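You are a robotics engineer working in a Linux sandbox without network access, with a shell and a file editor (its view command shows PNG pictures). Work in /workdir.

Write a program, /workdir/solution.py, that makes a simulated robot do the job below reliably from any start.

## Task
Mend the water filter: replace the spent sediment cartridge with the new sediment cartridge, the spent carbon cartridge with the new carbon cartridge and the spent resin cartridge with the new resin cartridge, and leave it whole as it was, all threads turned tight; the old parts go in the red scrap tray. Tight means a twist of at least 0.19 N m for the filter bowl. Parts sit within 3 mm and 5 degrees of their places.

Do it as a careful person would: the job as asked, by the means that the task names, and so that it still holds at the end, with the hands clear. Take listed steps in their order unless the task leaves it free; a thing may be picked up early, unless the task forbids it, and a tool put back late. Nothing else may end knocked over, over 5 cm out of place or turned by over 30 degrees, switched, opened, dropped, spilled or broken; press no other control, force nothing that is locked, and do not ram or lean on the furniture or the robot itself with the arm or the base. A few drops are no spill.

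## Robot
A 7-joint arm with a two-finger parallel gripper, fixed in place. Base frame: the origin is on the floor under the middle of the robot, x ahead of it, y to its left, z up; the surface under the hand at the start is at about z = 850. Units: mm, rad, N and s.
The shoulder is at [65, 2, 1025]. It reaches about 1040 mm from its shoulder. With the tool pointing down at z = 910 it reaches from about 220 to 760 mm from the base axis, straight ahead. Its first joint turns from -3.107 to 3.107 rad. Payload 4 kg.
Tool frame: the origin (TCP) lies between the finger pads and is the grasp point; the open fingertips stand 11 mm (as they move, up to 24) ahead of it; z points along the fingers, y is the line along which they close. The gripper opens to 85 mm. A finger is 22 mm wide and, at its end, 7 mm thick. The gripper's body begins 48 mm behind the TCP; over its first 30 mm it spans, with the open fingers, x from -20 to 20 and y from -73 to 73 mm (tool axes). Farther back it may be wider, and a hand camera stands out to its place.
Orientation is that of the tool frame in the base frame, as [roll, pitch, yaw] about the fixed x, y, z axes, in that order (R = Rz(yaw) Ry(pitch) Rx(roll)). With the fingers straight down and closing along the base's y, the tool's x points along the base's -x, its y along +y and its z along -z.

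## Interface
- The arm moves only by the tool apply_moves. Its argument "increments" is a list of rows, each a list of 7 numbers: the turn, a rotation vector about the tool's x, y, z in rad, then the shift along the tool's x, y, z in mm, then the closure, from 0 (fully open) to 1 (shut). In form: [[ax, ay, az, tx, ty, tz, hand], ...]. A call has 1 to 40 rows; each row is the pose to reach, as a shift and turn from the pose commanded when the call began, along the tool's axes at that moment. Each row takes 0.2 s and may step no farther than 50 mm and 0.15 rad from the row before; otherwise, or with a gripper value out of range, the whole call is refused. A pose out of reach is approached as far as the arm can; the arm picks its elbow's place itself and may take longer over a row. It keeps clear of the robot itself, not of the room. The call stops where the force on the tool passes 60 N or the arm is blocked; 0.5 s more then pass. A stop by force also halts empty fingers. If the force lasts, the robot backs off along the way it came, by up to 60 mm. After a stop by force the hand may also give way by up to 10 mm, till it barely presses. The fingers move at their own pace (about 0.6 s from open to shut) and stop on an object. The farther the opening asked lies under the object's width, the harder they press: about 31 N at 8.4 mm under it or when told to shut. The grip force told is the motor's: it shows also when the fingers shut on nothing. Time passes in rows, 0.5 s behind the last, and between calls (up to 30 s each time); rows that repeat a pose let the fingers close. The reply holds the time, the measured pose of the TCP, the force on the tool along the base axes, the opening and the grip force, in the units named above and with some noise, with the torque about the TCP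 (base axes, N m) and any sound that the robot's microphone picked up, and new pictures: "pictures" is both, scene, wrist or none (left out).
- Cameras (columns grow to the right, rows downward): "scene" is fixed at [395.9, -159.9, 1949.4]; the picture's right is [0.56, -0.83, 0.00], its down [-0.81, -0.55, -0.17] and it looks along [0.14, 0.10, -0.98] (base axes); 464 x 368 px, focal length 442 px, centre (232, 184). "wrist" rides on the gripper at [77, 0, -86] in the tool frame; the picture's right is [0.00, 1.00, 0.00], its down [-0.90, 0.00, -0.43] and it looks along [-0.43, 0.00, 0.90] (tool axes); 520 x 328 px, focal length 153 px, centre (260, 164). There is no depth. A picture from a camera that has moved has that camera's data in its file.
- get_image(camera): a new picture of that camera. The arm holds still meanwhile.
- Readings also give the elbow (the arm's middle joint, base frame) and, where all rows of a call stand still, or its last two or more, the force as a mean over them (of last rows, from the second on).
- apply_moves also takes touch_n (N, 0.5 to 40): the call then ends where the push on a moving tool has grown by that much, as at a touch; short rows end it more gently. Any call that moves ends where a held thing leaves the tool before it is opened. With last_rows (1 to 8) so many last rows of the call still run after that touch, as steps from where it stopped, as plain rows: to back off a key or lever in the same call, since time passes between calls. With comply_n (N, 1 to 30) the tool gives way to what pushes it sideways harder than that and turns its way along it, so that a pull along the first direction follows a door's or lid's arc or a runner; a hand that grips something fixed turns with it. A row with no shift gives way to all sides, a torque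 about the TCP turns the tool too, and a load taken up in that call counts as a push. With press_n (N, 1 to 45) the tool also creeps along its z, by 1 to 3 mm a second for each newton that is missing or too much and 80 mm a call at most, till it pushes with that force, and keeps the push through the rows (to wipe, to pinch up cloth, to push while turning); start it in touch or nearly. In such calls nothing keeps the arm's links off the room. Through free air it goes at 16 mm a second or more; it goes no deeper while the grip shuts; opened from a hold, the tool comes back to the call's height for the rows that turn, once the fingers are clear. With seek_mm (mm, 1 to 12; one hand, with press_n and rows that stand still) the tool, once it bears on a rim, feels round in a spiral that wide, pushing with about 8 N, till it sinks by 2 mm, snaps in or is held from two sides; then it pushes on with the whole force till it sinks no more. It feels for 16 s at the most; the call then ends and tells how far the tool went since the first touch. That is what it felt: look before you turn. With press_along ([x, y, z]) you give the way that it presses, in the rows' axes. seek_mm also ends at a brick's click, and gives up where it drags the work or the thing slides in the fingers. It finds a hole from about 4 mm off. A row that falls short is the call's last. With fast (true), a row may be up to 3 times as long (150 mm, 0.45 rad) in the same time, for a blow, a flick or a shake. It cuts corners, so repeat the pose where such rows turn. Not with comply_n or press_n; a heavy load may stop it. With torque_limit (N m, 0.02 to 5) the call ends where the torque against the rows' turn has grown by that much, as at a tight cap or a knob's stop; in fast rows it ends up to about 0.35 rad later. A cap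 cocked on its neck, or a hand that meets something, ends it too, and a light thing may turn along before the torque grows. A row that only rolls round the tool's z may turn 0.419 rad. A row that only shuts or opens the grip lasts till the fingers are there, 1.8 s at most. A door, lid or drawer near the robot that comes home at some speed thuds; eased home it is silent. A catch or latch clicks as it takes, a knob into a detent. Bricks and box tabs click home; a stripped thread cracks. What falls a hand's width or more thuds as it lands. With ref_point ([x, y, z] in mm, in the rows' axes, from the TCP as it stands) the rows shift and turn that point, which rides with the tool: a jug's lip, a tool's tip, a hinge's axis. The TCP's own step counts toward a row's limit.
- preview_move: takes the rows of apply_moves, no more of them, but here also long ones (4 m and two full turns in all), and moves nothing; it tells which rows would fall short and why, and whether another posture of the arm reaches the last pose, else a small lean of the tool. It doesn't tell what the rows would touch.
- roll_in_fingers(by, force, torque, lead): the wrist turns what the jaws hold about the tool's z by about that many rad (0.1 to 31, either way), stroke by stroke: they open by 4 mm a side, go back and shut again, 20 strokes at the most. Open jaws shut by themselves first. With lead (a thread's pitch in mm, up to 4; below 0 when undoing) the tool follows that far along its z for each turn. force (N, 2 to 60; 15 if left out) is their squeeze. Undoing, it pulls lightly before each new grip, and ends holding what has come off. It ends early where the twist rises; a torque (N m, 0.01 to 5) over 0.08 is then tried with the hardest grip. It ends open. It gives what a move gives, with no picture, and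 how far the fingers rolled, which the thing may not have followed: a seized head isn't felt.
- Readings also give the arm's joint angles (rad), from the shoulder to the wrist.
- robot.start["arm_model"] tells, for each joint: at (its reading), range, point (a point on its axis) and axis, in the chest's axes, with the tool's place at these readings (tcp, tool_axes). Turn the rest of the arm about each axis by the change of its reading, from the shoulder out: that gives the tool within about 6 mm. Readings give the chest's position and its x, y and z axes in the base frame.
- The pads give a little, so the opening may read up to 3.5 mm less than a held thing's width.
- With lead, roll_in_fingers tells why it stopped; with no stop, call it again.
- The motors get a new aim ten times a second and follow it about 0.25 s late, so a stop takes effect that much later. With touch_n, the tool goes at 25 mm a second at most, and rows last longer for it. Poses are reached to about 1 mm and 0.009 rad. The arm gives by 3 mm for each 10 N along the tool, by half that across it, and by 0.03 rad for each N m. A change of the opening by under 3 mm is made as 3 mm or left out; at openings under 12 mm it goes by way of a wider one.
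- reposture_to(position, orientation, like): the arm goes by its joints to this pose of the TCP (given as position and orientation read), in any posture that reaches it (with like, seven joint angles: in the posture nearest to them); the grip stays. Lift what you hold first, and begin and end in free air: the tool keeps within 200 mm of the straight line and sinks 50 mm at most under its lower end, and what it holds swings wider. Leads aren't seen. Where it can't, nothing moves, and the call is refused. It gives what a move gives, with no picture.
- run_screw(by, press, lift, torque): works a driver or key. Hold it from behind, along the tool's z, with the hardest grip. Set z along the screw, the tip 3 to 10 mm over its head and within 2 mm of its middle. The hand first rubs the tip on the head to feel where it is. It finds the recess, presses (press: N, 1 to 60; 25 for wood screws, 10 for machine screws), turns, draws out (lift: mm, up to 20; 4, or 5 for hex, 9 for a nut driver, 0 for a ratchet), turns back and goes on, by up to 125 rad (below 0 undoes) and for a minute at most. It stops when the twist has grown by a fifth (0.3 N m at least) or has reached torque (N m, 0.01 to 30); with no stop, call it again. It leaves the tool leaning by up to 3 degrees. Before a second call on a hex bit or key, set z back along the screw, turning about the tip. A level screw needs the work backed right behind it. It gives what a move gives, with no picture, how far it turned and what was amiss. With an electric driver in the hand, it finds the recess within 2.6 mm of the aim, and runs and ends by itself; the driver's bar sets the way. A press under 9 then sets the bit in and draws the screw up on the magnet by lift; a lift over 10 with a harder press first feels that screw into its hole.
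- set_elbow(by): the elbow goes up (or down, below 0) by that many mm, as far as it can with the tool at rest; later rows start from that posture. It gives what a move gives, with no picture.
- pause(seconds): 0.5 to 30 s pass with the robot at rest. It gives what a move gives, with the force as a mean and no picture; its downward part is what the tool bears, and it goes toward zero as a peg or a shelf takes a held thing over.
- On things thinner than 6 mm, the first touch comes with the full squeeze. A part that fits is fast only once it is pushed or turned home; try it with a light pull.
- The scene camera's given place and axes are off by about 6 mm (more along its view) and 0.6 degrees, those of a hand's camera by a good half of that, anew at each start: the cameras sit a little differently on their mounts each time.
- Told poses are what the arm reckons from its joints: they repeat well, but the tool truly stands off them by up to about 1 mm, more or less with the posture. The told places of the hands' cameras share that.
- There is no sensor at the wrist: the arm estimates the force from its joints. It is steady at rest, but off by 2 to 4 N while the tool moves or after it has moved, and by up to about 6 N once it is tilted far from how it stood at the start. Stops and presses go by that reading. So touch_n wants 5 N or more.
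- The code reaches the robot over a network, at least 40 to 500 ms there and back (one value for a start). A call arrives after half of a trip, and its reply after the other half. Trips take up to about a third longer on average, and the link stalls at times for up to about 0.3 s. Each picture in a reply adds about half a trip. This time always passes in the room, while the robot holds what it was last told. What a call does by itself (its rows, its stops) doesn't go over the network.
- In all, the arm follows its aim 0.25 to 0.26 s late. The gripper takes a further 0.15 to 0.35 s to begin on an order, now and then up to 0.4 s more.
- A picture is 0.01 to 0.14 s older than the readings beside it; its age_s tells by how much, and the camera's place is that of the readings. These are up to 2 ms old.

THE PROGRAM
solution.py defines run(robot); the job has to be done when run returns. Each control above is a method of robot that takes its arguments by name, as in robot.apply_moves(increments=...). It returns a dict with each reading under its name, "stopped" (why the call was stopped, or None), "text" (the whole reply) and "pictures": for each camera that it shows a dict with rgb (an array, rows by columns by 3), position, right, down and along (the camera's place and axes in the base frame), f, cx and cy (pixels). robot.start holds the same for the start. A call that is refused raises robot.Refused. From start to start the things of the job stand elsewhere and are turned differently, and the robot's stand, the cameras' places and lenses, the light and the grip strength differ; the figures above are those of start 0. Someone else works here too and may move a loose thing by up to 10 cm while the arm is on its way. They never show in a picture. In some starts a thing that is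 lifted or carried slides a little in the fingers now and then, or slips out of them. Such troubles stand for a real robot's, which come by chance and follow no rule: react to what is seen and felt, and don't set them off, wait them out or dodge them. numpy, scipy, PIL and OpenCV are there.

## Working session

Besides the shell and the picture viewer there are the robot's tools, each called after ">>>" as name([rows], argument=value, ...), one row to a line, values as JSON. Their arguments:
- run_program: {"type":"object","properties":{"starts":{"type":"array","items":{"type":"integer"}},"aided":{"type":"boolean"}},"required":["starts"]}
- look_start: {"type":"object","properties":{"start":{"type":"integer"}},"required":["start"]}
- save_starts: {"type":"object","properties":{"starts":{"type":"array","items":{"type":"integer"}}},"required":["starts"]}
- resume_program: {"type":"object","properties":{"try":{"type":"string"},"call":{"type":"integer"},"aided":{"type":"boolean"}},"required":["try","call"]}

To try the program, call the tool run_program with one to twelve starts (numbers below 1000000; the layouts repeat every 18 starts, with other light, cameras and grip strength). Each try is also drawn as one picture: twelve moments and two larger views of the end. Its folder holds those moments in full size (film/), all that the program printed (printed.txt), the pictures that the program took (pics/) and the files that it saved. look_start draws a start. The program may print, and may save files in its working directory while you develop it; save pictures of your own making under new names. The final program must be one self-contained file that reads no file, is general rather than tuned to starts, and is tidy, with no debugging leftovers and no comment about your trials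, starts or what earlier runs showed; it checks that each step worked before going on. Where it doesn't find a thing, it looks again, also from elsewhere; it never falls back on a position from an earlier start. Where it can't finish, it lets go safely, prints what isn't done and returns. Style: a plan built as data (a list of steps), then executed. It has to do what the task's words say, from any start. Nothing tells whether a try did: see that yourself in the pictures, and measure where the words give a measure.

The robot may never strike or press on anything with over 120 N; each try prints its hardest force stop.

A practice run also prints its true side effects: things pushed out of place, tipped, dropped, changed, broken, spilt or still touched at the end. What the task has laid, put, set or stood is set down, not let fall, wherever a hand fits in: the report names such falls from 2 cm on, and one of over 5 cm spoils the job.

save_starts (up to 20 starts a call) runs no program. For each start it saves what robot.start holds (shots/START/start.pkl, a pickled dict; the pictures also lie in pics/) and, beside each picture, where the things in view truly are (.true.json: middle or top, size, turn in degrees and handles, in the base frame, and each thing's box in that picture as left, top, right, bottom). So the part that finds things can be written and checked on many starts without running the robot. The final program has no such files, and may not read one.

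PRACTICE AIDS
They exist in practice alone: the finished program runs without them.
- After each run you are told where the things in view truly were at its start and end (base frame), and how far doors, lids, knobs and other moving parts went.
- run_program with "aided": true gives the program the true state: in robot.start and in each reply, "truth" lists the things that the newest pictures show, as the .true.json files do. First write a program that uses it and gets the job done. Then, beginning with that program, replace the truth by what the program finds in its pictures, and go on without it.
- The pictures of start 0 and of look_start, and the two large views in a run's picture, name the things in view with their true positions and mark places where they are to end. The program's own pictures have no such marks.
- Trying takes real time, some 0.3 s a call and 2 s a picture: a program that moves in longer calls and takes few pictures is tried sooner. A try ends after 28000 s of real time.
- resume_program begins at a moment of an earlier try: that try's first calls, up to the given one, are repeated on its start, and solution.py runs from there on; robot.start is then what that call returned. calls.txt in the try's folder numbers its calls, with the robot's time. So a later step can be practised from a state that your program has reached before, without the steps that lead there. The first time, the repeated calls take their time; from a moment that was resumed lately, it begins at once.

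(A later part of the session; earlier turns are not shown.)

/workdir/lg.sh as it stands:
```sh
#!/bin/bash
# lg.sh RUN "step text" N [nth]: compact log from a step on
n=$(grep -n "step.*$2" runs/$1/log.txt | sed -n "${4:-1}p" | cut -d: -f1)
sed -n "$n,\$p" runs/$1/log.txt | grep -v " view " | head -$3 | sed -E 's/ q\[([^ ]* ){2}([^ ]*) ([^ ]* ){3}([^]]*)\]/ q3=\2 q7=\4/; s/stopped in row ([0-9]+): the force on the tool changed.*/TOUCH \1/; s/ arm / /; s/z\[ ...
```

>>> run_program(starts=[1,2,4,5,6,7,8,9,11,13,15,16], aided=true)

```text
start 1: the program ran to its end; ended at 989 s after 545 calls; force stops 0; side effects: none; picture: runs/014_start1/film.png
truly, at the start (base frame, mm): water filter base middle [608.0, -132.0, 876.0], turned -80.0 degrees; new sediment cartridge middle [658.0, 72.0, 896.0], turned 55.0 degrees; new carbon cartridge middle [487.0, 180.0, 896.0], turned -141.0 degrees; new resin cartridge middle [665.0, 179.0, 896.0], turned -61.0 degrees; steady bar middle [608.0, -132.0, 995.0], turned -80.0 degrees; filter bowl middle [594.0, -51.0, 943.0], turned -80.0 degrees; filter bowl middle [608.0, -132.0, 943.0], turned -80.0 degrees; filter bowl middle [622.0, -212.0, 943.0], turned -80.0 degrees; spent sediment cartridge middle [594.0, -51.0, 932.0], turned -80.0 degrees; spent carbon cartridge middle [608.0, -132.0, 932.0], turned -80.0 degrees; spent resin cartridge middle [622.0, -212.0, 932.0], turned -80.0 degrees; red scrap tray top [606.0, -406.0, 854.0], turned -76.0 degrees; toilet roll middle [285.0, -60.0, 900.0], turned -77.0 degrees; empty shampoo bottle middle [385.0, -240.0, 907.0], turned -93.0 degrees; guest soap middle [285.0, 140.0, 862.0], turned -88.0 degrees; amber shade middle [345.0, 260.0, 857.0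], turned -89.0 degrees
truly, at the end (base frame, mm): water filter base middle [607.0, -132.0, 876.0], turned -80.0 degrees; new sediment cartridge middle [593.0, -51.0, 932.0], turned 44.0 degrees; new carbon cartridge middle [607.0, -132.0, 932.0], turned -178.0 degrees; new resin cartridge middle [622.0, -213.0, 932.0], turned -98.0 degrees; steady bar middle [621.0, -212.0, 995.0], turned -81.0 degrees; filter bowl middle [593.0, -51.0, 943.0], turned -32.0 degrees; filter bowl middle [607.0, -132.0, 943.0], turned -30.0 degrees; filter bowl middle [621.0, -213.0, 943.0], turned -34.0 degrees; spent sediment cartridge middle [567.0, -350.0, 900.0], turned -109.0 degrees; spent carbon cartridge middle [599.0, -478.0, 900.0], turned -104.0 degrees; spent resin cartridge middle [610.0, -338.0, 900.0], turned -68.0 degrees; red scrap tray top [606.0, -406.0, 854.0], turned -76.0 degrees; empty shampoo bottle middle [385.0, -240.0, 907.0], turned -93.0 degrees; toilet roll middle [285.0, -60.0, 900.0], turned -77.0 degrees; nail lamp start button middle [767.0, -151.0, 958.0], slid to -0.0 (shut 0.0, open 3.0); guest soap middle [285.0, 140.0, 862.0], turned -88.0 degrees
truly, parts that move: nail lamp start button slides from 0 (shut) to 3 (open) mm: -0 at the start, -0 to -0 on the way, -0 at the end; uv sanitizer lid turns from 0 (shut) to 105 (open) degrees: -0 at the start, -0 to -0 on the way, -0 at the end; uv sanitizer start button slides from 0 (shut) to 3 (open) mm: -0 at the start, -0 to -0 on the way, -0 at the end; battery tester button slides from 0 (shut) to 3 (open) mm: -0 at the start, -0 to -0 on the way, -0 at the end; saturday lid of the weekly pill box turns from 0 (shut) to 120 (open) degrees: -0 at the start, -0 to -0 on the way, -0 at the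 end
The filter is mended.

start 2: the program ran to its end; ended at 668 s after 415 calls; force stops 0; side effects: none; picture: runs/014_start2/film.png
truly, at the start (base frame, mm): water filter base middle [561.0, -98.0, 876.0], turned -70.0 degrees; new sediment cartridge middle [537.0, 139.0, 901.0], turned 17.0 degrees; new carbon cartridge middle [655.0, 129.0, 896.0], turned -112.0 degrees; new resin cartridge middle [506.0, 268.0, 901.0], turned -139.0 degrees; steady bar middle [561.0, -98.0, 995.0], turned -70.0 degrees; filter bowl middle [532.0, -21.0, 943.0], turned -70.0 degrees; filter bowl middle [561.0, -98.0, 943.0], turned -70.0 degrees; filter bowl middle [589.0, -175.0, 943.0], turned -70.0 degrees; spent sediment cartridge middle [532.0, -21.0, 932.0], turned -70.0 degrees; spent carbon cartridge middle [561.0, -98.0, 932.0], turned -70.0 degrees; spent resin cartridge middle [589.0, -175.0, 932.0], turned -70.0 degrees; red scrap tray top [577.0, -379.0, 854.0], turned -82.0 degrees; amber shade middle [345.0, 260.0, 857.0], turned -89.0 degrees; guest soap middle [285.0, 140.0, 862.0], turned -88.0 degrees; saturday lid of the weekly pill box middle [482.0, 385.0, 874.0], turned to -0.0 degrees (shut 0.0, open 120.0); new cartridge tray middle [535.0, 183.0, 854.0], turned -85.0 degrees
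truly, at the end (base frame, mm): water filter base middle [561.0, -97.0, 876.0], turned -70.0 degrees; new sediment cartridge middle [533.0, -21.0, 932.0], turned -71.0 degrees; new carbon cartridge middle [561.0, -96.0, 932.0], turned -135.0 degrees; new resin cartridge middle [506.0, 268.0, 901.0], turned -139.0 degrees; steady bar middle [403.0, 121.0, 858.0], turned -104.0 degrees; filter bowl middle [533.0, -20.0, 943.0], turned -45.0 degrees; filter bowl middle [317.0, -195.0, 877.0], turned -3.0 degrees; filter bowl middle [589.0, -174.0, 943.0], turned -70.0 degrees; spent sediment cartridge middle [545.0, -316.0, 900.0], turned -101.0 degrees; spent carbon cartridge middle [566.0, -447.0, 900.0], turned -100.0 degrees; spent resin cartridge middle [589.0, -174.0, 932.0], turned -70.0 degrees; empty shampoo bottle middle [375.0, -254.0, 907.0], turned -70.0 degrees; toilet roll middle [285.0, -60.0, 900.0], turned -77.0 degrees; red scrap tray middle [577.0, -379.0, 865.0], turned -82.0 degrees; nail lamp start button middle [767.0, -151.0, 958.0], slid to -0.0 (shut 0.0, open 3.0); guest soap middle [285.0, 140.0, 862.0], turned -88.0 degrees
truly, parts that move: saturday lid of the weekly pill box turns from 0 (shut) to 120 (open) degrees: -0 at the start, -0 to -0 on the way, -0 at the end; nail lamp start button slides from 0 (shut) to 3 (open) mm: -0 at the start, -0 to -0 on the way, -0 at the end; friday lid of the weekly pill box turns from 0 (shut) to 120 (open) degrees: -0 at the start, -0 to -0 on the way, -0 at the end; uv sanitizer start button slides from 0 (shut) to 3 (open) mm: -0 at the start, -0 to -0 on the way, -0 at the end; uv sanitizer lid turns from 0 (shut) to 105 (open) degrees: -0 at the start, -0 to -0 on the way, -0 at the end;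 battery tester button slides from 0 (shut) to 3 (open) mm: -0 at the start, -0 to -0 on the way, -0 at the end
put the carbon bowl back: it slipped out of the fingers
put the carbon bowl back: the carbon bowl is not where it was
put the carbon bowl back: the carbon bowl is not where it was
put the carbon bowl back: the carbon bowl is not where it was
put the carbon bowl back: the carbon bowl is not where it was
put the carbon bowl back: the carbon bowl is not where it was
Not done: put the carbon bowl back; screw the carbon bowl tight; unscrew the resin bowl and stand it aside; put the spent resin cartridge in the scrap tray; seat the new resin cartridge; put the resin bowl back; screw the resin bowl tight; put the steady bar back; take the hand clear

start 4: the program ran to its end; ended at 1268 s after 543 calls; force stops 0; side effects: none; picture: runs/014_start4/film.png
truly, at the start (base frame, mm): water filter base middle [510.0, -49.0, 876.0], turned -97.0 degrees; new sediment cartridge middle [644.0, 116.0, 896.0], turned -58.0 degrees; new carbon cartridge middle [671.0, 240.0, 896.0], turned -172.0 degrees; new resin cartridge middle [556.0, 285.0, 901.0], turned -133.0 degrees; steady bar middle [510.0, -49.0, 995.0], turned -97.0 degrees; filter bowl middle [520.0, 33.0, 943.0], turned -97.0 degrees; filter bowl middle [510.0, -49.0, 943.0], turned -97.0 degrees; filter bowl middle [500.0, -130.0, 943.0], turned -97.0 degrees; spent sediment cartridge middle [520.0, 33.0, 932.0], turned -97.0 degrees; spent carbon cartridge middle [510.0, -49.0, 932.0], turned -97.0 degrees; spent resin cartridge middle [500.0, -130.0, 932.0], turned -97.0 degrees; red scrap tray top [516.0, -366.0, 854.0], turned -93.0 degrees; empty shampoo bottle middle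 [385.0, -190.0, 907.0], turned -93.0 degrees; red scrap tray middle [516.0, -366.0, 865.0], turned -93.0 degrees; toilet roll middle [285.0, -10.0, 900.0], turned -77.0 degrees; gold ring middle [542.0, -525.0, 857.0], turned 90.0 degrees
truly, at the end (base frame, mm): water filter base middle [509.0, -49.0, 876.0], turned -97.0 degrees; new sediment cartridge middle [520.0, 32.0, 932.0], turned -69.0 degrees; steady bar middle [509.0, -49.0, 995.0], turned -97.0 degrees; filter bowl middle [520.0, 32.0, 943.0], turned -47.0 degrees; filter bowl middle [509.0, -49.0, 943.0], turned -51.0 degrees; filter bowl middle [499.0, -130.0, 943.0], turned -52.0 degrees; spent sediment cartridge middle [496.0, -297.0, 900.0], turned -135.0 degrees; spent carbon cartridge middle [489.0, -430.0, 900.0], turned -135.0 degrees; spent resin cartridge middle [540.0, -300.0, 900.0], turned -111.0 degrees; empty shampoo bottle middle [385.0, -190.0, 907.0], turned -93.0 degrees; toilet roll middle [285.0, -10.0, 900.0], turned -77.0 degrees; nail lamp start button middle [767.0, -101.0, 958.0], slid to -0.0 (shut 0.0, open 3.0); guest soap middle [285.0, 190.0, 862.0], turned -88.0 degrees; new cartridge tray middle [536.0, 243.0, 854.0], turned -91.0 degrees; nail lamp middle [800.0, -65.0, 903.0], turned -90.0 degrees
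truly, parts that move: nail lamp start button slides from 0 (shut) to 3 (open) mm: -0 at the start, -0 to -0 on the way, -0 at the end; battery tester button slides from 0 (shut) to 3 (open) mm: -0 at the start, -0 to -0 on the way, -0 at the end; uv sanitizer lid turns from 0 (shut) to 105 (open) degrees: -0 at the start, -0 to -0 on the way, -0 at the end; uv sanitizer start button slides from 0 (shut) to 3 (open) mm: -0 at the start, -0 to -0 on the way, -0 at the end; saturday lid of the weekly pill box turns from 0 (shut) to 120 (open) degrees: -0 at the start, -0 to -0 on the way, -0 at the end; friday lid of the weekly pill box turns from 0 (shut) to 120 (open) degrees: -0 at the start, -0 to -0 on the way, -0 at the end
The filter is mended.

start 5: the program ran to its end; ended at 991 s after 536 calls; force stops 0; side effects: none; picture: runs/014_start5/film.png
truly, at the start (base frame, mm): water filter base middle [636.0, -47.0, 876.0], turned -100.0 degrees; new sediment cartridge middle [664.0, 179.0, 896.0], turned 104.0 degrees; new carbon cartridge middle [496.0, 164.0, 901.0], turned -96.0 degrees; new resin cartridge middle [656.0, 321.0, 896.0], turned 143.0 degrees; steady bar middle [636.0, -47.0, 995.0], turned -100.0 degrees; filter bowl middle [650.0, 34.0, 943.0], turned -100.0 degrees; filter bowl middle [636.0, -47.0, 943.0], turned -100.0 degrees; filter bowl middle [621.0, -127.0, 943.0], turned -100.0 degrees; spent sediment cartridge middle [650.0, 34.0, 932.0], turned -100.0 degrees; spent carbon cartridge middle [636.0, -47.0, 932.0], turned -100.0 degrees; spent resin cartridge middle [621.0, -127.0, 932.0], turned -100.0 degrees; red scrap tray top [590.0, -356.0, 854.0], turned -67.0 degrees; toilet roll middle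 [285.0, -10.0, 900.0], turned -77.0 degrees; guest soap middle [285.0, 190.0, 862.0], turned -88.0 degrees; empty shampoo bottle middle [385.0, -190.0, 907.0], turned -93.0 degrees; new cartridge tray middle [505.0, 242.0, 854.0], turned -96.0 degrees
truly, at the end (base frame, mm): water filter base middle [636.0, -46.0, 876.0], turned -100.0 degrees; new sediment cartridge middle [650.0, 34.0, 932.0], turned 91.0 degrees; new carbon cartridge middle [635.0, -47.0, 932.0], turned -144.0 degrees; new resin cartridge middle [621.0, -127.0, 932.0], turned 102.0 degrees; steady bar middle [636.0, -47.0, 995.0], turned -100.0 degrees; filter bowl middle [650.0, 34.0, 943.0], turned -54.0 degrees; filter bowl middle [636.0, -46.0, 943.0], turned -51.0 degrees; filter bowl middle [622.0, -127.0, 943.0], turned -53.0 degrees; spent sediment cartridge middle [542.0, -304.0, 900.0], turned -135.0 degrees; spent carbon cartridge middle [596.0, -425.0, 900.0], turned -134.0 degrees; spent resin cartridge middle [586.0, -290.0, 900.0], turned -93.0 degrees; red scrap tray top [590.0, -356.0, 854.0], turned -67.0 degrees; empty shampoo bottle middle [385.0, -190.0, 907.0], turned -93.0 degrees; toilet roll middle [285.0, -10.0, 900.0], turned -77.0 degrees; nail lamp start button middle [767.0, -101.0, 958.0], slid to -0.0 (shut 0.0, open 3.0); guest soap middle [285.0, 190.0, 862.0], turned -88.0 degrees
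truly, parts that move: nail lamp start button slides from 0 (shut) to 3 (open) mm: -0 at the start, -0 to -0 on the way, -0 at the end; uv sanitizer lid turns from 0 (shut) to 105 (open) degrees: -0 at the start, -0 to -0 on the way, -0 at the end; battery tester button slides from 0 (shut) to 3 (open) mm: -0 at the start, -0 to -0 on the way, -0 at the end; uv sanitizer start button slides from 0 (shut) to 3 (open) mm: -0 at the start, -0 to -0 on the way, -0 at the end; toothbrush button slides from 0 (shut) to 3 (open) mm: -0 at the start, -0 to -0 on the way, -0 at the end
The filter is mended.

start 6: the program ran to its end; ended at 1093 s after 543 calls; force stops 0; side effects: none; picture: runs/014_start6/film.png
truly, at the start (base frame, mm): water filter base middle [579.0, -7.0, 876.0], turned -61.0 degrees; new sediment cartridge middle [645.0, 330.0, 896.0], turned -49.0 degrees; new carbon cartridge middle [667.0, 217.0, 896.0], turned 163.0 degrees; new resin cartridge middle [502.0, 219.0, 901.0], turned -111.0 degrees; steady bar middle [579.0, -7.0, 995.0], turned -61.0 degrees; filter bowl middle [540.0, 65.0, 943.0], turned -61.0 degrees; filter bowl middle [579.0, -7.0, 943.0], turned -61.0 degrees; filter bowl middle [619.0, -79.0, 943.0], turned -61.0 degrees; spent sediment cartridge middle [540.0, 65.0, 932.0], turned -61.0 degrees; spent carbon cartridge middle [579.0, -7.0, 932.0], turned -61.0 degrees; spent resin cartridge middle [619.0, -79.0, 932.0], turned -61.0 degrees; red scrap tray top [637.0, -315.0, 854.0], turned -89.0 degrees; new cartridge tray middle [519.0, 276.0, 854.0], turned -105.0 degrees; toilet roll middle [285.0, 40.0, 900.0], turned -77.0 degrees; guest soap middle [285.0, 240.0, 862.0], turned -88.0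 degrees; nail lamp start button middle [767.0, -51.0, 958.0], slid to -0.0 (shut 0.0, open 3.0)
truly, at the end (base frame, mm): water filter base middle [579.0, -8.0, 876.0], turned -62.0 degrees; new resin cartridge middle [617.0, -79.0, 932.0], turned 146.0 degrees; steady bar middle [578.0, -8.0, 995.0], turned -62.0 degrees; filter bowl middle [540.0, 65.0, 943.0], turned -13.0 degrees; filter bowl middle [579.0, -8.0, 943.0], turned -15.0 degrees; filter bowl middle [617.0, -80.0, 943.0], turned -16.0 degrees; spent sediment cartridge middle [617.0, -248.0, 900.0], turned -139.0 degrees; spent carbon cartridge middle [618.0, -379.0, 900.0], turned -95.0 degrees; spent resin cartridge middle [615.0, -316.0, 900.0], turned -107.0 degrees; red scrap tray top [637.0, -315.0, 854.0], turned -89.0 degrees; empty shampoo bottle middle [385.0, -140.0, 907.0], turned -93.0 degrees; toilet roll middle [285.0, 40.0, 900.0], turned -77.0 degrees; nail lamp start button middle [767.0, -51.0, 958.0], slid to -0.0 (shut 0.0, open 3.0); new cartridge tray middle [519.0, 276.0, 854.0], turned -105.0 degrees; guest soap middle [285.0, 240.0, 862.0], turned -88.0 degrees; nail lamp middle [800.0, -15.0, 903.0], turned -90.0 degrees
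truly, parts that move: nail lamp start button slides from 0 (shut) to 3 (open) mm: -0 at the start, -0 to -0 on the way, -0 at the end; uv sanitizer lid turns from 0 (shut) to 105 (open) degrees: -0 at the start, -0 to -0 on the way, -0 at the end; uv sanitizer start button slides from 0 (shut) to 3 (open) mm: -0 at the start, -0 to -0 on the way, -0 at the end; battery tester button slides from 0 (shut) to 3 (open) mm: -0 at the start, -0 to -0 on the way, -0 at the end; toothbrush button slides from 0 (shut) to 3 (open) mm: -0 at the start, -0 to -0 on the way, -0 at the end; saturday lid of the weekly pill box turns from 0 (shut) to 120 (open) degrees: -0 at the start, -0 to -0 on the way, -0 at the end
The filter is mended.

start 7: the program ran to its end; ended at 708 s after 444 calls; force stops 0; side effects: none; picture: runs/014_start7/film.png
truly, at the start (base frame, mm): water filter base middle [613.0, -162.0, 876.0], turned -90.0 degrees; new sediment cartridge middle [676.0, 60.0, 896.0], turned 15.0 degrees; new carbon cartridge middle [502.0, 1.0, 896.0], turned -163.0 degrees; new resin cartridge middle [486.0, 159.0, 896.0], turned 151.0 degrees; steady bar middle [613.0, -162.0, 995.0], turned -90.0 degrees; filter bowl middle [613.0, -80.0, 943.0], turned -90.0 degrees; filter bowl middle [613.0, -162.0, 943.0], turned -90.0 degrees; filter bowl middle [613.0, -244.0, 943.0], turned -90.0 degrees; spent sediment cartridge middle [613.0, -80.0, 932.0], turned -90.0 degrees; spent carbon cartridge middle [613.0, -162.0, 932.0], turned -90.0 degrees; spent resin cartridge middle [613.0, -244.0, 932.0], turned -90.0 degrees; red scrap tray top [513.0, -428.0, 854.0], turned -86.0 degrees; empty shampoo bottle middle [385.0, -290.0, 907.0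], turned -93.0 degrees; toilet roll middle [285.0, -110.0, 900.0], turned -77.0 degrees; red scrap tray middle [513.0, -428.0, 865.0], turned -86.0 degrees
truly, at the end (base frame, mm): water filter base middle [613.0, -162.0, 876.0], turned -90.0 degrees; new sediment cartridge middle [612.0, -80.0, 932.0], turned 3.0 degrees; new carbon cartridge middle [613.0, -162.0, 932.0], turned 176.0 degrees; new resin cartridge middle [486.0, 159.0, 896.0], turned 151.0 degrees; steady bar middle [427.0, -47.0, 858.0], turned -19.0 degrees; filter bowl middle [613.0, -80.0, 943.0], turned -68.0 degrees; filter bowl middle [513.0, -93.0, 890.0], turned 167.0 degrees; filter bowl middle [613.0, -244.0, 943.0], turned -90.0 degrees; spent sediment cartridge middle [485.0, -362.0, 900.0], turned -120.0 degrees; spent carbon cartridge middle [495.0, -495.0, 900.0], turned -122.0 degrees; spent resin cartridge middle [613.0, -244.0, 932.0], turned -90.0 degrees; red scrap tray top [513.0, -428.0, 854.0], turned -86.0 degrees; empty shampoo bottle middle [385.0, -290.0, 907.0], turned -93.0 degrees; nail lamp start button middle [767.0, -201.0, 958.0], slid to -0.0 (shut 0.0, open 3.0); toilet roll middle [285.0, -110.0, 900.0], turned -77.0 degrees; nail lamp middle [800.0, -165.0, 903.0], turned -90.0 degrees
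truly, parts that move: nail lamp start button slides from 0 (shut) to 3 (open) mm: -0 at the start, -0 to -0 on the way, -0 at the end; uv sanitizer lid turns from 0 (shut) to 105 (open) degrees: -0 at the start, -0 to -0 on the way, -0 at the end; battery tester button slides from 0 (shut) to 3 (open) mm: -0 at the start, -0 to -0 on the way, -0 at the end; uv sanitizer start button slides from 0 (shut) to 3 (open) mm: -0 at the start, -0 to -0 on the way, -0 at the end; saturday lid of the weekly pill box turns from 0 (shut) to 120 (open) degrees: -0 at the start, -0 to -0 on the way, -0 at the end; friday lid of the weekly pill box turns from 0 (shut) to 120 (open) degrees: -0 at the start, -0 to -0 on the way, -0 at the end; thursday lid of the weekly pill box turns from 0 (shut) to 120 (open) degrees: -0 at the start, -0 to -0 on the way, -0 at the end
put the carbon bowl back: it slipped out of the fingers
put the carbon bowl back: the carbon bowl is not to be seen
put the carbon bowl back: the carbon bowl is not where it was
put the carbon bowl back: the carbon bowl is not where it was
put the carbon bowl back: the carbon bowl is not where it was
put the carbon bowl back: the carbon bowl is not where it was
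Not done: put the carbon bowl back; screw the carbon bowl tight; unscrew the resin bowl and stand it aside; put the spent resin cartridge in the scrap tray; seat the new resin cartridge; put the resin bowl back; screw the resin bowl tight; put the steady bar back; take the hand clear

start 8: the program ran to its end; ended at 1015 s after 537 calls; force stops 0; side effects: none; picture: runs/014_start8/film.png
truly, at the start (base frame, mm): water filter base middle [566.0, -97.0, 876.0], turned -106.0 degrees; new sediment cartridge middle [548.0, 317.0, 901.0], turned -36.0 degrees; new carbon cartridge middle [685.0, 150.0, 896.0], turned 27.0 degrees; new resin cartridge middle [494.0, 123.0, 896.0], turned 74.0 degrees; steady bar middle [566.0, -97.0, 995.0], turned -106.0 degrees; filter bowl middle [589.0, -18.0, 943.0], turned -106.0 degrees; filter bowl middle [566.0, -97.0, 943.0], turned -106.0 degrees; filter bowl middle [543.0, -176.0, 943.0], turned -106.0 degrees; spent sediment cartridge middle [589.0, -18.0, 932.0], turned -106.0 degrees; spent carbon cartridge middle [566.0, -97.0, 932.0], turned -106.0 degrees; spent resin cartridge middle [543.0, -176.0, 932.0], turned -106.0 degrees; red scrap tray top [605.0, -365.0, 854.0], turned -95.0 degrees; toilet roll middle [285.0, -10.0, 900.0], turned -77.0 degrees; guest soap middle [285.0, 190.0, 862.0], turned -88.0 degrees; empty shampoo bottle middle [385.0, -190.0, 907.0], turned -93.0 degrees; amber shade middle [345.0, 310.0, 857.0], turned -89.0 degrees
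truly, at the end (base frame, mm): water filter base middle [565.0, -97.0, 876.0], turned -107.0 degrees; new sediment cartridge middle [588.0, -19.0, 932.0], turned -94.0 degrees; new carbon cartridge middle [565.0, -97.0, 932.0], turned 3.0 degrees; new resin cartridge middle [542.0, -175.0, 932.0], turned 38.0 degrees; steady bar middle [565.0, -98.0, 995.0], turned -107.0 degrees; filter bowl middle [589.0, -19.0, 943.0], turned -62.0 degrees; filter bowl middle [565.0, -97.0, 943.0], turned -61.0 degrees; filter bowl middle [542.0, -176.0, 943.0], turned -62.0 degrees; spent sediment cartridge middle [588.0, -295.0, 900.0], turned -134.0 degrees; spent carbon cartridge middle [575.0, -427.0, 900.0], turned -136.0 degrees; spent resin cartridge middle [631.0, -302.0, 900.0], turned -114.0 degrees; red scrap tray top [605.0, -365.0, 854.0], turned -95.0 degrees; empty shampoo bottle middle [385.0, -190.0, 907.0], turned -93.0 degrees; toilet roll middle [285.0, -10.0, 900.0], turned -77.0 degrees; nail lamp start button middle [767.0, -101.0, 958.0], slid to -0.0 (shut 0.0, open 3.0); guest soap middle [285.0, 190.0, 862.0], turned -88.0 degrees
truly, parts that move: nail lamp start button slides from 0 (shut) to 3 (open) mm: -0 at the start, -0 to -0 on the way, -0 at the end; uv sanitizer lid turns from 0 (shut) to 105 (open) degrees: -0 at the start, -0 to -0 on the way, -0 at the end; ultrasonic cleaner lid turns from 0 (shut) to 105 (open) degrees: -0 at the start, -0 to -0 on the way, -0 at the end; uv sanitizer start button slides from 0 (shut) to 3 (open) mm: -0 at the start, -0 to -0 on the way, -0 at the end; saturday lid of the weekly pill box turns from 0 (shut) to 120 (open) degrees: -0 at the start, -0 to -0 on the way, -0 at the end; friday lid of the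 weekly pill box turns from 0 (shut) to 120 (open) degrees: -0 at the start, -0 to -0 on the way, -0 at the end; battery tester button slides from 0 (shut) to 3 (open) mm: -0 at the start, -0 to -0 on the way, -0 at the end
The filter is mended.

start 9: the program ran to its end; ended at 1119 s after 554 calls; force stops 0; side effects: none; picture: runs/014_start9/film.png
truly, at the start (base frame, mm): water filter base middle [532.0, 49.0, 876.0], turned -105.0 degrees; new sediment cartridge middle [664.0, 292.0, 896.0], turned -152.0 degrees; new carbon cartridge middle [665.0, 424.0, 896.0], turned 0.0 degrees; new resin cartridge middle [540.0, 342.0, 901.0], turned -44.0 degrees; steady bar middle [532.0, 49.0, 995.0], turned -105.0 degrees; filter bowl middle [553.0, 128.0, 943.0], turned -105.0 degrees; filter bowl middle [532.0, 49.0, 943.0], turned -105.0 degrees; filter bowl middle [511.0, -31.0, 943.0], turned -105.0 degrees; spent sediment cartridge middle [553.0, 128.0, 932.0], turned -105.0 degrees; spent carbon cartridge middle [532.0, 49.0, 932.0], turned -105.0 degrees; spent resin cartridge middle [511.0, -31.0, 932.0], turned -105.0 degrees; red scrap tray top [626.0, -234.0, 854.0], turned -100.0 degrees; toilet roll middle [285.0, 90.0, 900.0], turned -77.0 degrees; empty shampoo bottle middle [385.0, -90.0, 907.0], turned -93.0 degrees
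truly, at the end (base frame, mm): water filter base middle [531.0, 49.0, 876.0], turned -105.0 degrees; steady bar middle [530.0, 49.0, 995.0], turned -105.0 degrees; filter bowl middle [551.0, 128.0, 943.0], turned -61.0 degrees; filter bowl middle [531.0, 49.0, 943.0], turned -60.0 degrees; filter bowl middle [510.0, -31.0, 943.0], turned -59.0 degrees; spent sediment cartridge middle [618.0, -166.0, 900.0], turned -138.0 degrees; spent carbon cartridge middle [595.0, -296.0, 900.0], turned -138.0 degrees; spent resin cartridge middle [649.0, -240.0, 900.0], turned -122.0 degrees; red scrap tray top [626.0, -234.0, 854.0], turned -100.0 degrees; empty shampoo bottle middle [385.0, -90.0, 907.0], turned -93.0 degrees; toilet roll middle [285.0, 90.0, 900.0], turned -77.0 degrees; nail lamp start button middle [767.0, -1.0, 958.0], slid to -0.0 (shut 0.0, open 3.0); guest soap middle [285.0, 290.0, 862.0], turned -88.0 degrees; nail lamp middle [800.0, 35.0, 903.0], turned -90.0 degrees
truly, parts that move: nail lamp start button slides from 0 (shut) to 3 (open) mm: -0 at the start, -0 to -0 on the way, -0 at the end; saturday lid of the weekly pill box turns from 0 (shut) to 120 (open) degrees: -0 at the start, -0 to -0 on the way, -0 at the end; friday lid of the weekly pill box turns from 0 (shut) to 120 (open) degrees: -0 at the start, -0 to -0 on the way, -0 at the end; thursday lid of the weekly pill box turns from 0 (shut) to 120 (open) degrees: -0 at the start, -0 to -0 on the way, -0 at the end; uv sanitizer lid turns from 0 (shut) to 105 (open) degrees: -0 at the start, -0 to -0 on the way, -0 at the end; uv sanitizer start button slides from 0 (shut) to 3 (open) mm: -0 at the start, -0 to -0 on the way, -0 at the end; battery tester button slides from 0 (shut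) to 3 (open) mm: -0 at the start, -0 to -0 on the way, -0 at the end; toothbrush button slides from 0 (shut) to 3 (open) mm: -0 at the start, -0 to -0 on the way, -0 at the end
The filter is mended.

start 11: the program ran to its end; ended at 1027 s after 539 calls; force stops 0; side effects: none; picture: runs/014_start11/film.png
truly, at the start (base frame, mm): water filter base middle [537.0, -77.0, 876.0], turned -66.0 degrees; new sediment cartridge middle [671.0, 159.0, 896.0], turned -121.0 degrees; new carbon cartridge middle [594.0, 194.0, 901.0], turned -55.0 degrees; new resin cartridge middle [489.0, 109.0, 896.0], turned 75.0 degrees; steady bar middle [537.0, -77.0, 995.0], turned -66.0 degrees; filter bowl middle [504.0, -2.0, 943.0], turned -66.0 degrees; filter bowl middle [537.0, -77.0, 943.0], turned -66.0 degrees; filter bowl middle [571.0, -151.0, 943.0], turned -66.0 degrees; spent sediment cartridge middle [504.0, -2.0, 932.0], turned -66.0 degrees; spent carbon cartridge middle [537.0, -77.0, 932.0], turned -66.0 degrees; spent resin cartridge middle [571.0, -151.0, 932.0], turned -66.0 degrees; red scrap tray top [625.0, -358.0, 854.0], turned -90.0 degrees; guest soap middle [285.0, 190.0, 862.0], turned -88.0 degrees; toilet roll middle [285.0, -10.0, 900.0], turned -77.0 degrees; amber shade middle [345.0, 310.0, 857.0], turned -89.0 degrees; new cartridge tray middle [573.0, 247.0, 854.0], turned -89.0 degrees
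truly, at the end (base frame, mm): water filter base middle [537.0, -77.0, 876.0], turned -66.0 degrees; new sediment cartridge middle [503.0, -3.0, 932.0], turned -136.0 degrees; new carbon cartridge middle [536.0, -77.0, 932.0], turned -108.0 degrees; new resin cartridge middle [570.0, -152.0, 932.0], turned 40.0 degrees; steady bar middle [537.0, -77.0, 995.0], turned -66.0 degrees; filter bowl middle [503.0, -2.0, 943.0], turned -15.0 degrees; filter bowl middle [537.0, -77.0, 943.0], turned -22.0 degrees; filter bowl middle [570.0, -152.0, 943.0], turned -18.0 degrees; spent sediment cartridge middle [604.0, -291.0, 900.0], turned -89.0 degrees; spent carbon cartridge middle [607.0, -424.0, 900.0], turned -94.0 degrees; spent resin cartridge middle [650.0, -293.0, 900.0], turned -30.0 degrees; red scrap tray top [625.0, -358.0, 854.0], turned -90.0 degrees; empty shampoo bottle middle [385.0, -190.0, 907.0], turned -93.0 degrees; toilet roll middle [285.0, -10.0, 900.0], turned -77.0 degrees; nail lamp start button middle [767.0, -101.0, 958.0], slid to -0.0 (shut 0.0, open 3.0); guest soap middle [285.0, 190.0, 862.0], turned -88.0 degrees
truly, parts that move: nail lamp start button slides from 0 (shut) to 3 (open) mm: -0 at the start, -0 to -0 on the way, -0 at the end; uv sanitizer lid turns from 0 (shut) to 105 (open) degrees: -0 at the start, -0 to -0 on the way, -0 at the end; uv sanitizer start button slides from 0 (shut) to 3 (open) mm: -0 at the start, -0 to -0 on the way, -0 at the end; battery tester button slides from 0 (shut) to 3 (open) mm: -0 at the start, -0 to -0 on the way, -0 at the end
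The filter is mended.

start 13: the program ran to its end; ended at 1219 s after 567 calls; force stops 0; side effects: none; picture: runs/014_start13/film.png
truly, at the start (base frame, mm): water filter base middle [508.0, -51.0, 876.0], turned -87.0 degrees; new sediment cartridge middle [665.0, 228.0, 896.0], turned -23.0 degrees; new carbon cartridge middle [585.0, 361.0, 901.0], turned -176.0 degrees; new resin cartridge middle [488.0, 328.0, 896.0], turned -69.0 degrees; steady bar middle [508.0, -51.0, 995.0], turned -87.0 degrees; filter bowl middle [504.0, 31.0, 943.0], turned -87.0 degrees; filter bowl middle [508.0, -51.0, 943.0], turned -87.0 degrees; filter bowl middle [513.0, -133.0, 943.0], turned -87.0 degrees; spent sediment cartridge middle [504.0, 31.0, 932.0], turned -87.0 degrees; spent carbon cartridge middle [508.0, -51.0, 932.0], turned -87.0 degrees; spent resin cartridge middle [513.0, -133.0, 932.0], turned -87.0 degrees; red scrap tray top [621.0, -310.0, 854.0], turned -91.0 degrees; toilet roll middle [285.0, 40.0, 900.0], turned -77.0 degrees; guest soap middle [285.0, 240.0, 862.0], turned -88.0 degrees; empty shampoo bottle middle [385.0, -140.0, 907.0], turned -93.0 degrees; amber shade middle [345.0, 360.0, 857.0], turned -89.0 degrees
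truly, at the end (base frame, mm): water filter base middle [500.0, -51.0, 876.0], turned -93.0 degrees; new sediment cartridge middle [505.0, 30.0, 932.0], turned -46.0 degrees; steady bar middle [501.0, -51.0, 995.0], turned -93.0 degrees; filter bowl middle [505.0, 31.0, 943.0], turned -48.0 degrees; filter bowl middle [500.0, -51.0, 943.0], turned -48.0 degrees; filter bowl middle [496.0, -133.0, 943.0], turned -49.0 degrees; spent sediment cartridge middle [602.0, -243.0, 900.0], turned -115.0 degrees; spent carbon cartridge middle [600.0, -375.0, 900.0], turned -121.0 degrees; spent resin cartridge middle [646.0, -244.0, 900.0], turned -99.0 degrees; red scrap tray top [621.0, -310.0, 854.0], turned -91.0 degrees; empty shampoo bottle middle [385.0, -140.0, 907.0], turned -93.0 degrees; toilet roll middle [285.0, 40.0, 900.0], turned -77.0 degrees; nail lamp start button middle [767.0, -51.0, 958.0], slid to -0.0 (shut 0.0, open 3.0); nail lamp middle [800.0, -15.0, 903.0], turned -90.0 degrees; red scrap tray middle [621.0, -310.0, 865.0], turned -91.0 degrees
truly, parts that move: nail lamp start button slides from 0 (shut) to 3 (open) mm: -0 at the start, -0 to -0 on the way, -0 at the end; uv sanitizer lid turns from 0 (shut) to 105 (open) degrees: -0 at the start, -0 to -0 on the way, -0 at the end; uv sanitizer start button slides from 0 (shut) to 3 (open) mm: -0 at the start, -0 to -0 on the way, -0 at the end; saturday lid of the weekly pill box turns from 0 (shut) to 120 (open) degrees: -0 at the start, -0 to -0 on the way, -0 at the end; friday lid of the weekly pill box turns from 0 (shut) to 120 (open) degrees: -0 at the start, -0 to -0 on the way, -0 at the end; battery tester button slides from 0 (shut) to 3 (open) mm: -0 at the start, -0 to -0 on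 the way, -0 at the end
put the steady bar back: something is in the way of the steady bar
put the steady bar back: the steady bar is not where it was
The filter is mended.

start 15: the program ran to its end; ended at 1219 s after 536 calls; force stops 0; side effects: none; picture: runs/014_start15/film.png
truly, at the start (base frame, mm): water filter base middle [583.0, -119.0, 876.0], turned -116.0 degrees; new sediment cartridge middle [485.0, 307.0, 896.0], turned 176.0 degrees; new carbon cartridge middle [596.0, 147.0, 901.0], turned -148.0 degrees; new resin cartridge middle [584.0, 216.0, 901.0], turned -175.0 degrees; steady bar middle [583.0, -119.0, 995.0], turned -116.0 degrees; filter bowl middle [619.0, -45.0, 943.0], turned -116.0 degrees; filter bowl middle [583.0, -119.0, 943.0], turned -116.0 degrees; filter bowl middle [547.0, -192.0, 943.0], turned -116.0 degrees; spent carbon cartridge middle [583.0, -119.0, 932.0], turned -116.0 degrees; spent resin cartridge middle [547.0, -192.0, 932.0], turned -116.0 degrees; red scrap tray top [584.0, -405.0, 854.0], turned -111.0 degrees; empty shampoo bottle middle [385.0, -240.0, 907.0], turned -93.0 degrees; toilet roll middle [285.0, -60.0, 900.0], turned -77.0 degrees
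truly, at the end (base frame, mm): water filter base middle [583.0, -118.0, 876.0], turned -116.0 degrees; new sediment cartridge middle [619.0, -44.0, 932.0], turned 136.0 degrees; new carbon cartridge middle [583.0, -119.0, 932.0], turned 115.0 degrees; new resin cartridge middle [548.0, -191.0, 932.0], turned 118.0 degrees; steady bar middle [584.0, -118.0, 995.0], turned -116.0 degrees; filter bowl middle [619.0, -44.0, 943.0], turned -69.0 degrees; filter bowl middle [583.0, -118.0, 943.0], turned -69.0 degrees; filter bowl middle [547.0, -192.0, 943.0], turned -68.0 degrees; spent sediment cartridge middle [585.0, -335.0, 900.0], turned -140.0 degrees; spent carbon cartridge middle [561.0, -466.0, 900.0], turned -145.0 degrees; spent resin cartridge middle [626.0, -350.0, 900.0], turned -126.0 degrees; red scrap tray top [584.0, -405.0, 854.0], turned -111.0 degrees; empty shampoo bottle middle [385.0, -240.0, 907.0], turned -93.0 degrees; toilet roll middle [285.0, -60.0, 900.0], turned -77.0 degrees; nail lamp start button middle [767.0, -151.0, 958.0], slid to -0.0 (shut 0.0, open 3.0); guest soap middle [285.0, 140.0, 862.0], turned -88.0 degrees
truly, parts that move: nail lamp start button slides from 0 (shut) to 3 (open) mm: -0 at the start, -0 to -0 on the way, -0 at the end; uv sanitizer lid turns from 0 (shut) to 105 (open) degrees: -0 at the start, -0 to -0 on the way, -0 at the end; uv sanitizer start button slides from 0 (shut) to 3 (open) mm: -0 at the start, -0 to -0 on the way, -0 at the end; saturday lid of the weekly pill box turns from 0 (shut) to 120 (open) degrees: -0 at the start, -0 to -0 on the way, -0 at the end; friday lid of the weekly pill box turns from 0 (shut) to 120 (open) degrees: -0 at the start, -0 to -0 on the way, -0 at the end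; thursday lid of the weekly pill box turns from 0 (shut) to 120 (open) degrees: -0 at the start, -0 to -0 on the way, -0 at the end; battery tester button slides from 0 (shut) to 3 (open) mm: -0 at the start, -0 to -0 on the way, -0 at the end
The filter is mended.

start 16: the program ran to its end; ended at 1115 s after 539 calls; force stops 0; side effects: none; picture: runs/014_start16/film.png
truly, at the start (base frame, mm): water filter base middle [527.0, -46.0, 876.0], turned -109.0 degrees; new sediment cartridge middle [487.0, 301.0, 896.0], turned -178.0 degrees; new carbon cartridge middle [660.0, 264.0, 896.0], turned -95.0 degrees; new resin cartridge middle [490.0, 165.0, 896.0], turned -178.0 degrees; steady bar middle [527.0, -46.0, 995.0], turned -109.0 degrees; filter bowl middle [554.0, 32.0, 943.0], turned -109.0 degrees; filter bowl middle [527.0, -46.0, 943.0], turned -109.0 degrees; filter bowl middle [500.0, -123.0, 943.0], turned -109.0 degrees; spent sediment cartridge middle [554.0, 32.0, 932.0], turned -109.0 degrees; spent carbon cartridge middle [527.0, -46.0, 932.0], turned -109.0 degrees; spent resin cartridge middle [500.0, -123.0, 932.0], turned -109.0 degrees; red scrap tray top [578.0, -317.0, 854.0], turned -80.0 degrees; empty shampoo bottle middle [385.0, -140.0, 907.0], turned -93.0 degrees; toilet roll middle [285.0, 40.0, 900.0], turned -77.0 degrees; red scrap tray middle [578.0, -317.0, 865.0], turned -80.0 degrees; nail lamp start button middle [767.0, -51.0, 958.0], slid to -0.0 (shut 0.0, open 3.0)
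truly, at the end (base frame, mm): water filter base middle [527.0, -45.0, 876.0], turned -109.0 degrees; new sediment cartridge middle [555.0, 32.0, 932.0], turned 151.0 degrees; new carbon cartridge middle [527.0, -45.0, 932.0], turned -170.0 degrees; new resin cartridge middle [500.0, -122.0, 932.0], turned 145.0 degrees; steady bar middle [527.0, -45.0, 995.0], turned -109.0 degrees; filter bowl middle [554.0, 32.0, 943.0], turned -63.0 degrees; filter bowl middle [527.0, -45.0, 943.0], turned -62.0 degrees; filter bowl middle [500.0, -123.0, 943.0], turned -64.0 degrees; spent sediment cartridge middle [545.0, -255.0, 900.0], turned -141.0 degrees; spent carbon cartridge middle [612.0, -377.0, 900.0], turned -138.0 degrees; spent resin cartridge middle [557.0, -321.0, 900.0], turned -126.0 degrees; red scrap tray top [578.0, -317.0, 854.0], turned -80.0 degrees; empty shampoo bottle middle [385.0, -140.0, 907.0], turned -93.0 degrees; toilet roll middle [285.0, 40.0, 900.0], turned -77.0 degrees; nail lamp start button middle [767.0, -51.0, 958.0], slid to -0.0 (shut 0.0, open 3.0); nail lamp middle [800.0, -15.0, 903.0], turned -90.0 degrees
truly, parts that move: nail lamp start button slides from 0 (shut) to 3 (open) mm: -0 at the start, -0 to -0 on the way, -0 at the end; uv sanitizer lid turns from 0 (shut) to 105 (open) degrees: -0 at the start, -0 to -0 on the way, -0 at the end; saturday lid of the weekly pill box turns from 0 (shut) to 120 (open) degrees: -0 at the start, -0 to -0 on the way, -0 at the end; friday lid of the weekly pill box turns from 0 (shut) to 120 (open) degrees: -0 at the start, -0 to -0 on the way, -0 at the end; uv sanitizer start button slides from 0 (shut) to 3 (open) mm: -0 at the start, -0 to -0 on the way, -0 at the end; battery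 tester button slides from 0 (shut) to 3 (open) mm: -0 at the start, -0 to -0 on the way, -0 at the end
The filter is mended.
```

```bash
cd /workdir; python3 summ.py 014 420
```

```text
014_start1 err c0.6@24.8 m81.7@964.0 h81.0@973.5 | sup c0.94@24.8 t0.72@778.5 m0.5@964.0 h0.51@788.4 f0.89@518.9 | rolls 15.865 15.708 15.516
     43.0 slide[-0.2 -0.1 -3.9];  964.0 MOVED steady bar [419 90 858] [33 -75 0] 0
014_start2 err m138.9@570.6 h1.5@231.3 | sup c0.94@26.7 t0.82@489.1 m0.22@570.6 h0.61@542.7 f0.95@372.2 | rolls 15.603
      561.4 mishap it slipped out of the fingers;  564.7 MOVED empty shampoo bottle [385 -240 907] [-10 -14 0] 0;  586.3 mishap the carbon bowl is not where it was;  599.2 mishap the carbon bowl is not where it was;  624.1 mishap the carbon bowl is not where it was;  638.9 mishap the carbon bowl is not where it was;  665.6 mishap the carbon bowl is not where it was
014_start4 err c0.7@33.0 m1.6@279.5 h1.9@645.9 | sup c0.88@33.0 t0.71@994.1 m0.66@1035.4 h0.66@204.2 f0.93@86.5 | rolls 15.778 15.341 15.76
     966.0 slide[-0.1  0.4 -2.9]; 1015.0 slide[ 0.   0.  -4.5]
014_start5 err c0.8@25.2 m1.4@212.2 h1.9@198.5 | sup c0.93@25.2 t0.71@777.4 m0.68@486.3 h0.59@231.6 f0.82@974.6 | rolls 15.533 15.533 15.708
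014_start6 err c0.7@28.6 m1.9@892.1 h2.0@188.4 | sup c0.95@28.6 t0.77@856.3 m0.58@892.1 h0.53@221.3 f0.87@1074.9 | rolls 15.603 15.429 15.708
     252.1 slide[-0.   0.3 -2.5]; 628.5 slide[ 0.   0.2 -6.5]
014_start7 err c0.9@25.4 m89.4@589.4 h1.7@157.6 | sup c0.97@25.4 t0.8@476.8 m0.08@675.5 h0.53@530.6 f0.91@521.5 | rolls 15.691
     225.8 slide[-0.  -0.  -4.2];  549.2 mishap it slipped out of the fingers;  627.5 mishap the carbon bowl is not to be seen;  644.5 mishap the carbon bowl is not where it was;  663.5 mishap the carbon bowl is not where it was;  683.6 mishap the carbon bowl is not where it was;  705.2 mishap the carbon bowl is not where it was
014_start8 err c0.2@26.2 m1.8@525.2 h2.0@514.3 | sup c0.91@26.2 t0.68@30.2 m0.65@828.2 h0.62@501.1 f0.89@998.0 | rolls 15.429 15.429 15.429
014_start9 err c1.2@28.0 m2.0@637.5 h2.8@182.8 | sup c0.85@28.0 t0.67@877.8 m0.61@207.9 h0.49@886.4 f0.76@585.3 | rolls 15.603 15.603 15.76
     175.0 slide[-0.3  0.4  3.6]; 182.8 slide[-0.1 -0.2 -5.2]; 190.6 slide[-2.4  1.3 -2.5]; 925.0 slide[ 0.   0.3 -5.1]; 980.0 seek put the resin bowl back @484
014_start11 err c0.2@27.6 m1.7@837.4 h1.8@822.1 | sup c0.95@27.6 t0.69@807.0 m0.59@837.4 h0.55@239.0 f0.82@1010.5 | rolls 15.341 15.603 15.882
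     573.2 slide[ 0.   0.  -7.5]; 587.1 slide[ 0.   0.1 -3.6]
014_start13 err c0.1@30.1 m83.1@1141.8 h2.0@233.1 | sup c0.9@30.1 t0.79@935.7 m0.39@1158.7 h0.54@226.7 f0.83@428.8 | rolls 15.341 15.341 15.341
      421.6 MOVED water filter base [508 -51 876] [-7 0 0] 0;  421.6 MOVED spent carbon [508 -51 932] [-7 0 0] 0;  421.6 MOVED spent resin [513 -133 932] [-17 0 0] 0; 1141.8 MOVED steady bar [433 -360 858] [-23 80 0] 0; 1145.5 mishap something is in the way of the steady bar; 1158.7 mishap the steady bar is not where it was
014_start15 err c1.0@31.4 m3.2@962.5 h3.3@975.4 | sup c0.93@31.4 t0.83@971.0 m0.51@991.8 h0.51@295.5 f0.87@1196.5 | rolls 15.708 15.429 15.429
     1196.5 slide[ 0.5 -0.2 -2.8]
014_start16 err c0.6@28.8 m2.1@549.9 h2.2@228.2 | sup c0.93@28.8 t0.79@875.1 m0.63@910.3 h0.58@937.6 f0.94@630.9 | rolls 15.603 15.778 15.341
```

```bash
cd /workdir && ./lg.sh 014_start1 "bar back" 40 | grep -E "filter|place|lower|hold|measure" | cut -c1-140; ./lg.sh 014_start13 "bar back" 30 | grep -vE "hold" | sed -E 's/ M-?[0-9.]+ q3.*q7=[-0-9.]+//' | cut -c1-130 | head -20
```

```text
 962.6 measure steady bar 0.94 167 [419.9 90.1 849.9] h116.5  ERR[0.9 0.1 -0.1] tilt0
 964.0 measure steady bar 0.50 170 [419.9 90.1 849.9] h116.5  ERR[-32.1 75.1 -0.1] tilt0
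 966.7 measure steady bar 0.75 93 [416.7 87.9 850.5] h116.2  ERR[-35.4 72.9 0.5] tilt0
 968.5 hold steady bar 0.62 57 chg [-0.3 -0.8 -0.3] hold [1.5 0.6 26.2] ax[-0.013 0.000 -1.000]  ERR[-34.9 73.0 0.2] tilt0
 973.5 hold steady bar 0.68 63 chg [0.1 0.1 -0.4] hold [1.4 0.5 26.6] ax[-0.014 0.000 -1.000]  ERR[-13.8 79.8 1.3] tilt1
 973.5 filter 0.91 111 [607.8 -132.6 886.1] h99.5 chg [0.2 0.0 0.1] ['[0.8 -0.6]']
 973.5 place steady bar [607.8 -132.6 987.0] h99.5
 976.0 hold steady bar 0.57 52 chg [-0.5 0.2 0.4] hold [1.1 1.0 26.2] ax[-0.007 0.000 -1.000]  ERR[-13.4 79.7 1.3] tilt1
 980.3 hold steady bar 0.68 63 chg [0.2 -0.2 -0.1] hold [1.3 0.9 26.3] ax[-0.014 0.000 -1.000]  ERR[-13.7 79.7 0.2] tilt0
 980.3 lower steady bar [-0.5 0.2 0.2] True
 980.3 hold steady bar 0.67 62 chg [0.0 -0.0 -0.0] hold [1.4 0.8 26.3] ax[-0.014 0.000 -1.000]  ERR[-13.6 79.7 0.2] tilt0
 985.0 measure steady bar 0.56 99 [608.4 -132.4 986.8] h98.9  ERR[-12.6 79.6 -0.2] tilt0
1129.9 step ===== put the steady bar back @514
1133.5 #515 [457.2 -47.6 1179.7] z[0.25 -0.03 -0.97] o85.3 F[1 1 -1]
1133.5 grasp steady bar 14 OnFilter [432.6 -360.3 875.7] ax[0.000 -0.001 -1.000] [-0.00 0.99 -0.75]
1139.7 #518 [432.8 -359.8 951.3] o52.0 F[0 0 -1]
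1139.7 measure steady bar 1.00 178 [432.8 -359.9 849.6] h92.8  ERR[-0.2 0.1 -0.4] tilt0
1141.8 #520 [432.8 -360.3 895.2] o52.0 F[-0 -2 0]
1141.8 measure steady bar 0.55 180 [432.8 -359.9 849.6] h92.8  ERR[22.8 -79.9 -0.4] tilt0
1143.7 #522 [433.1 -359.3 896.7] o52.0 F[-1 -2 0]
1145.5 #523 [432.8 -360.4 886.5] o52.0 F[1 -1 0] TOUCH 5
1145.5 mishap something is in the way of the steady bar
1145.5 step ===== put the steady bar back @523
1148.1 #524 [432.5 -360.3 1060.2] o52.0 F[2 0 -1]
1152.4 #525 [459.0 -46.7 1180.9] z[0.24 -0.03 -0.97] o85.3 F[3 -2 -2]
1152.4 grasp steady bar 14 OnFilter [432.8 -359.9 875.6] ax[-0.001 0.000 -1.000] [-0.00 0.99 -0.76]
1158.7 #528 [433.1 -358.0 948.5] z[-0.01 0.01 -1.00] o52.0 F[0 -1 -1]
1158.7 measure steady bar 0.39 64 [413.1 -345.3 848.5] h92.8  ERR[3.1 -64.3 -1.5] tilt0
1158.7 mishap the steady bar is not where it was
1158.7 step ===== put the steady bar back @529
1161.2 #530 [432.7 -358.1 1060.0] z[-0.01 0.01 -1.00] o52.0 F[2 -2 -0]
1165.2 #531 [456.8 -46.1 1180.2] z[0.25 -0.03 -0.97] o85.3 F[3 -2 -2]
```

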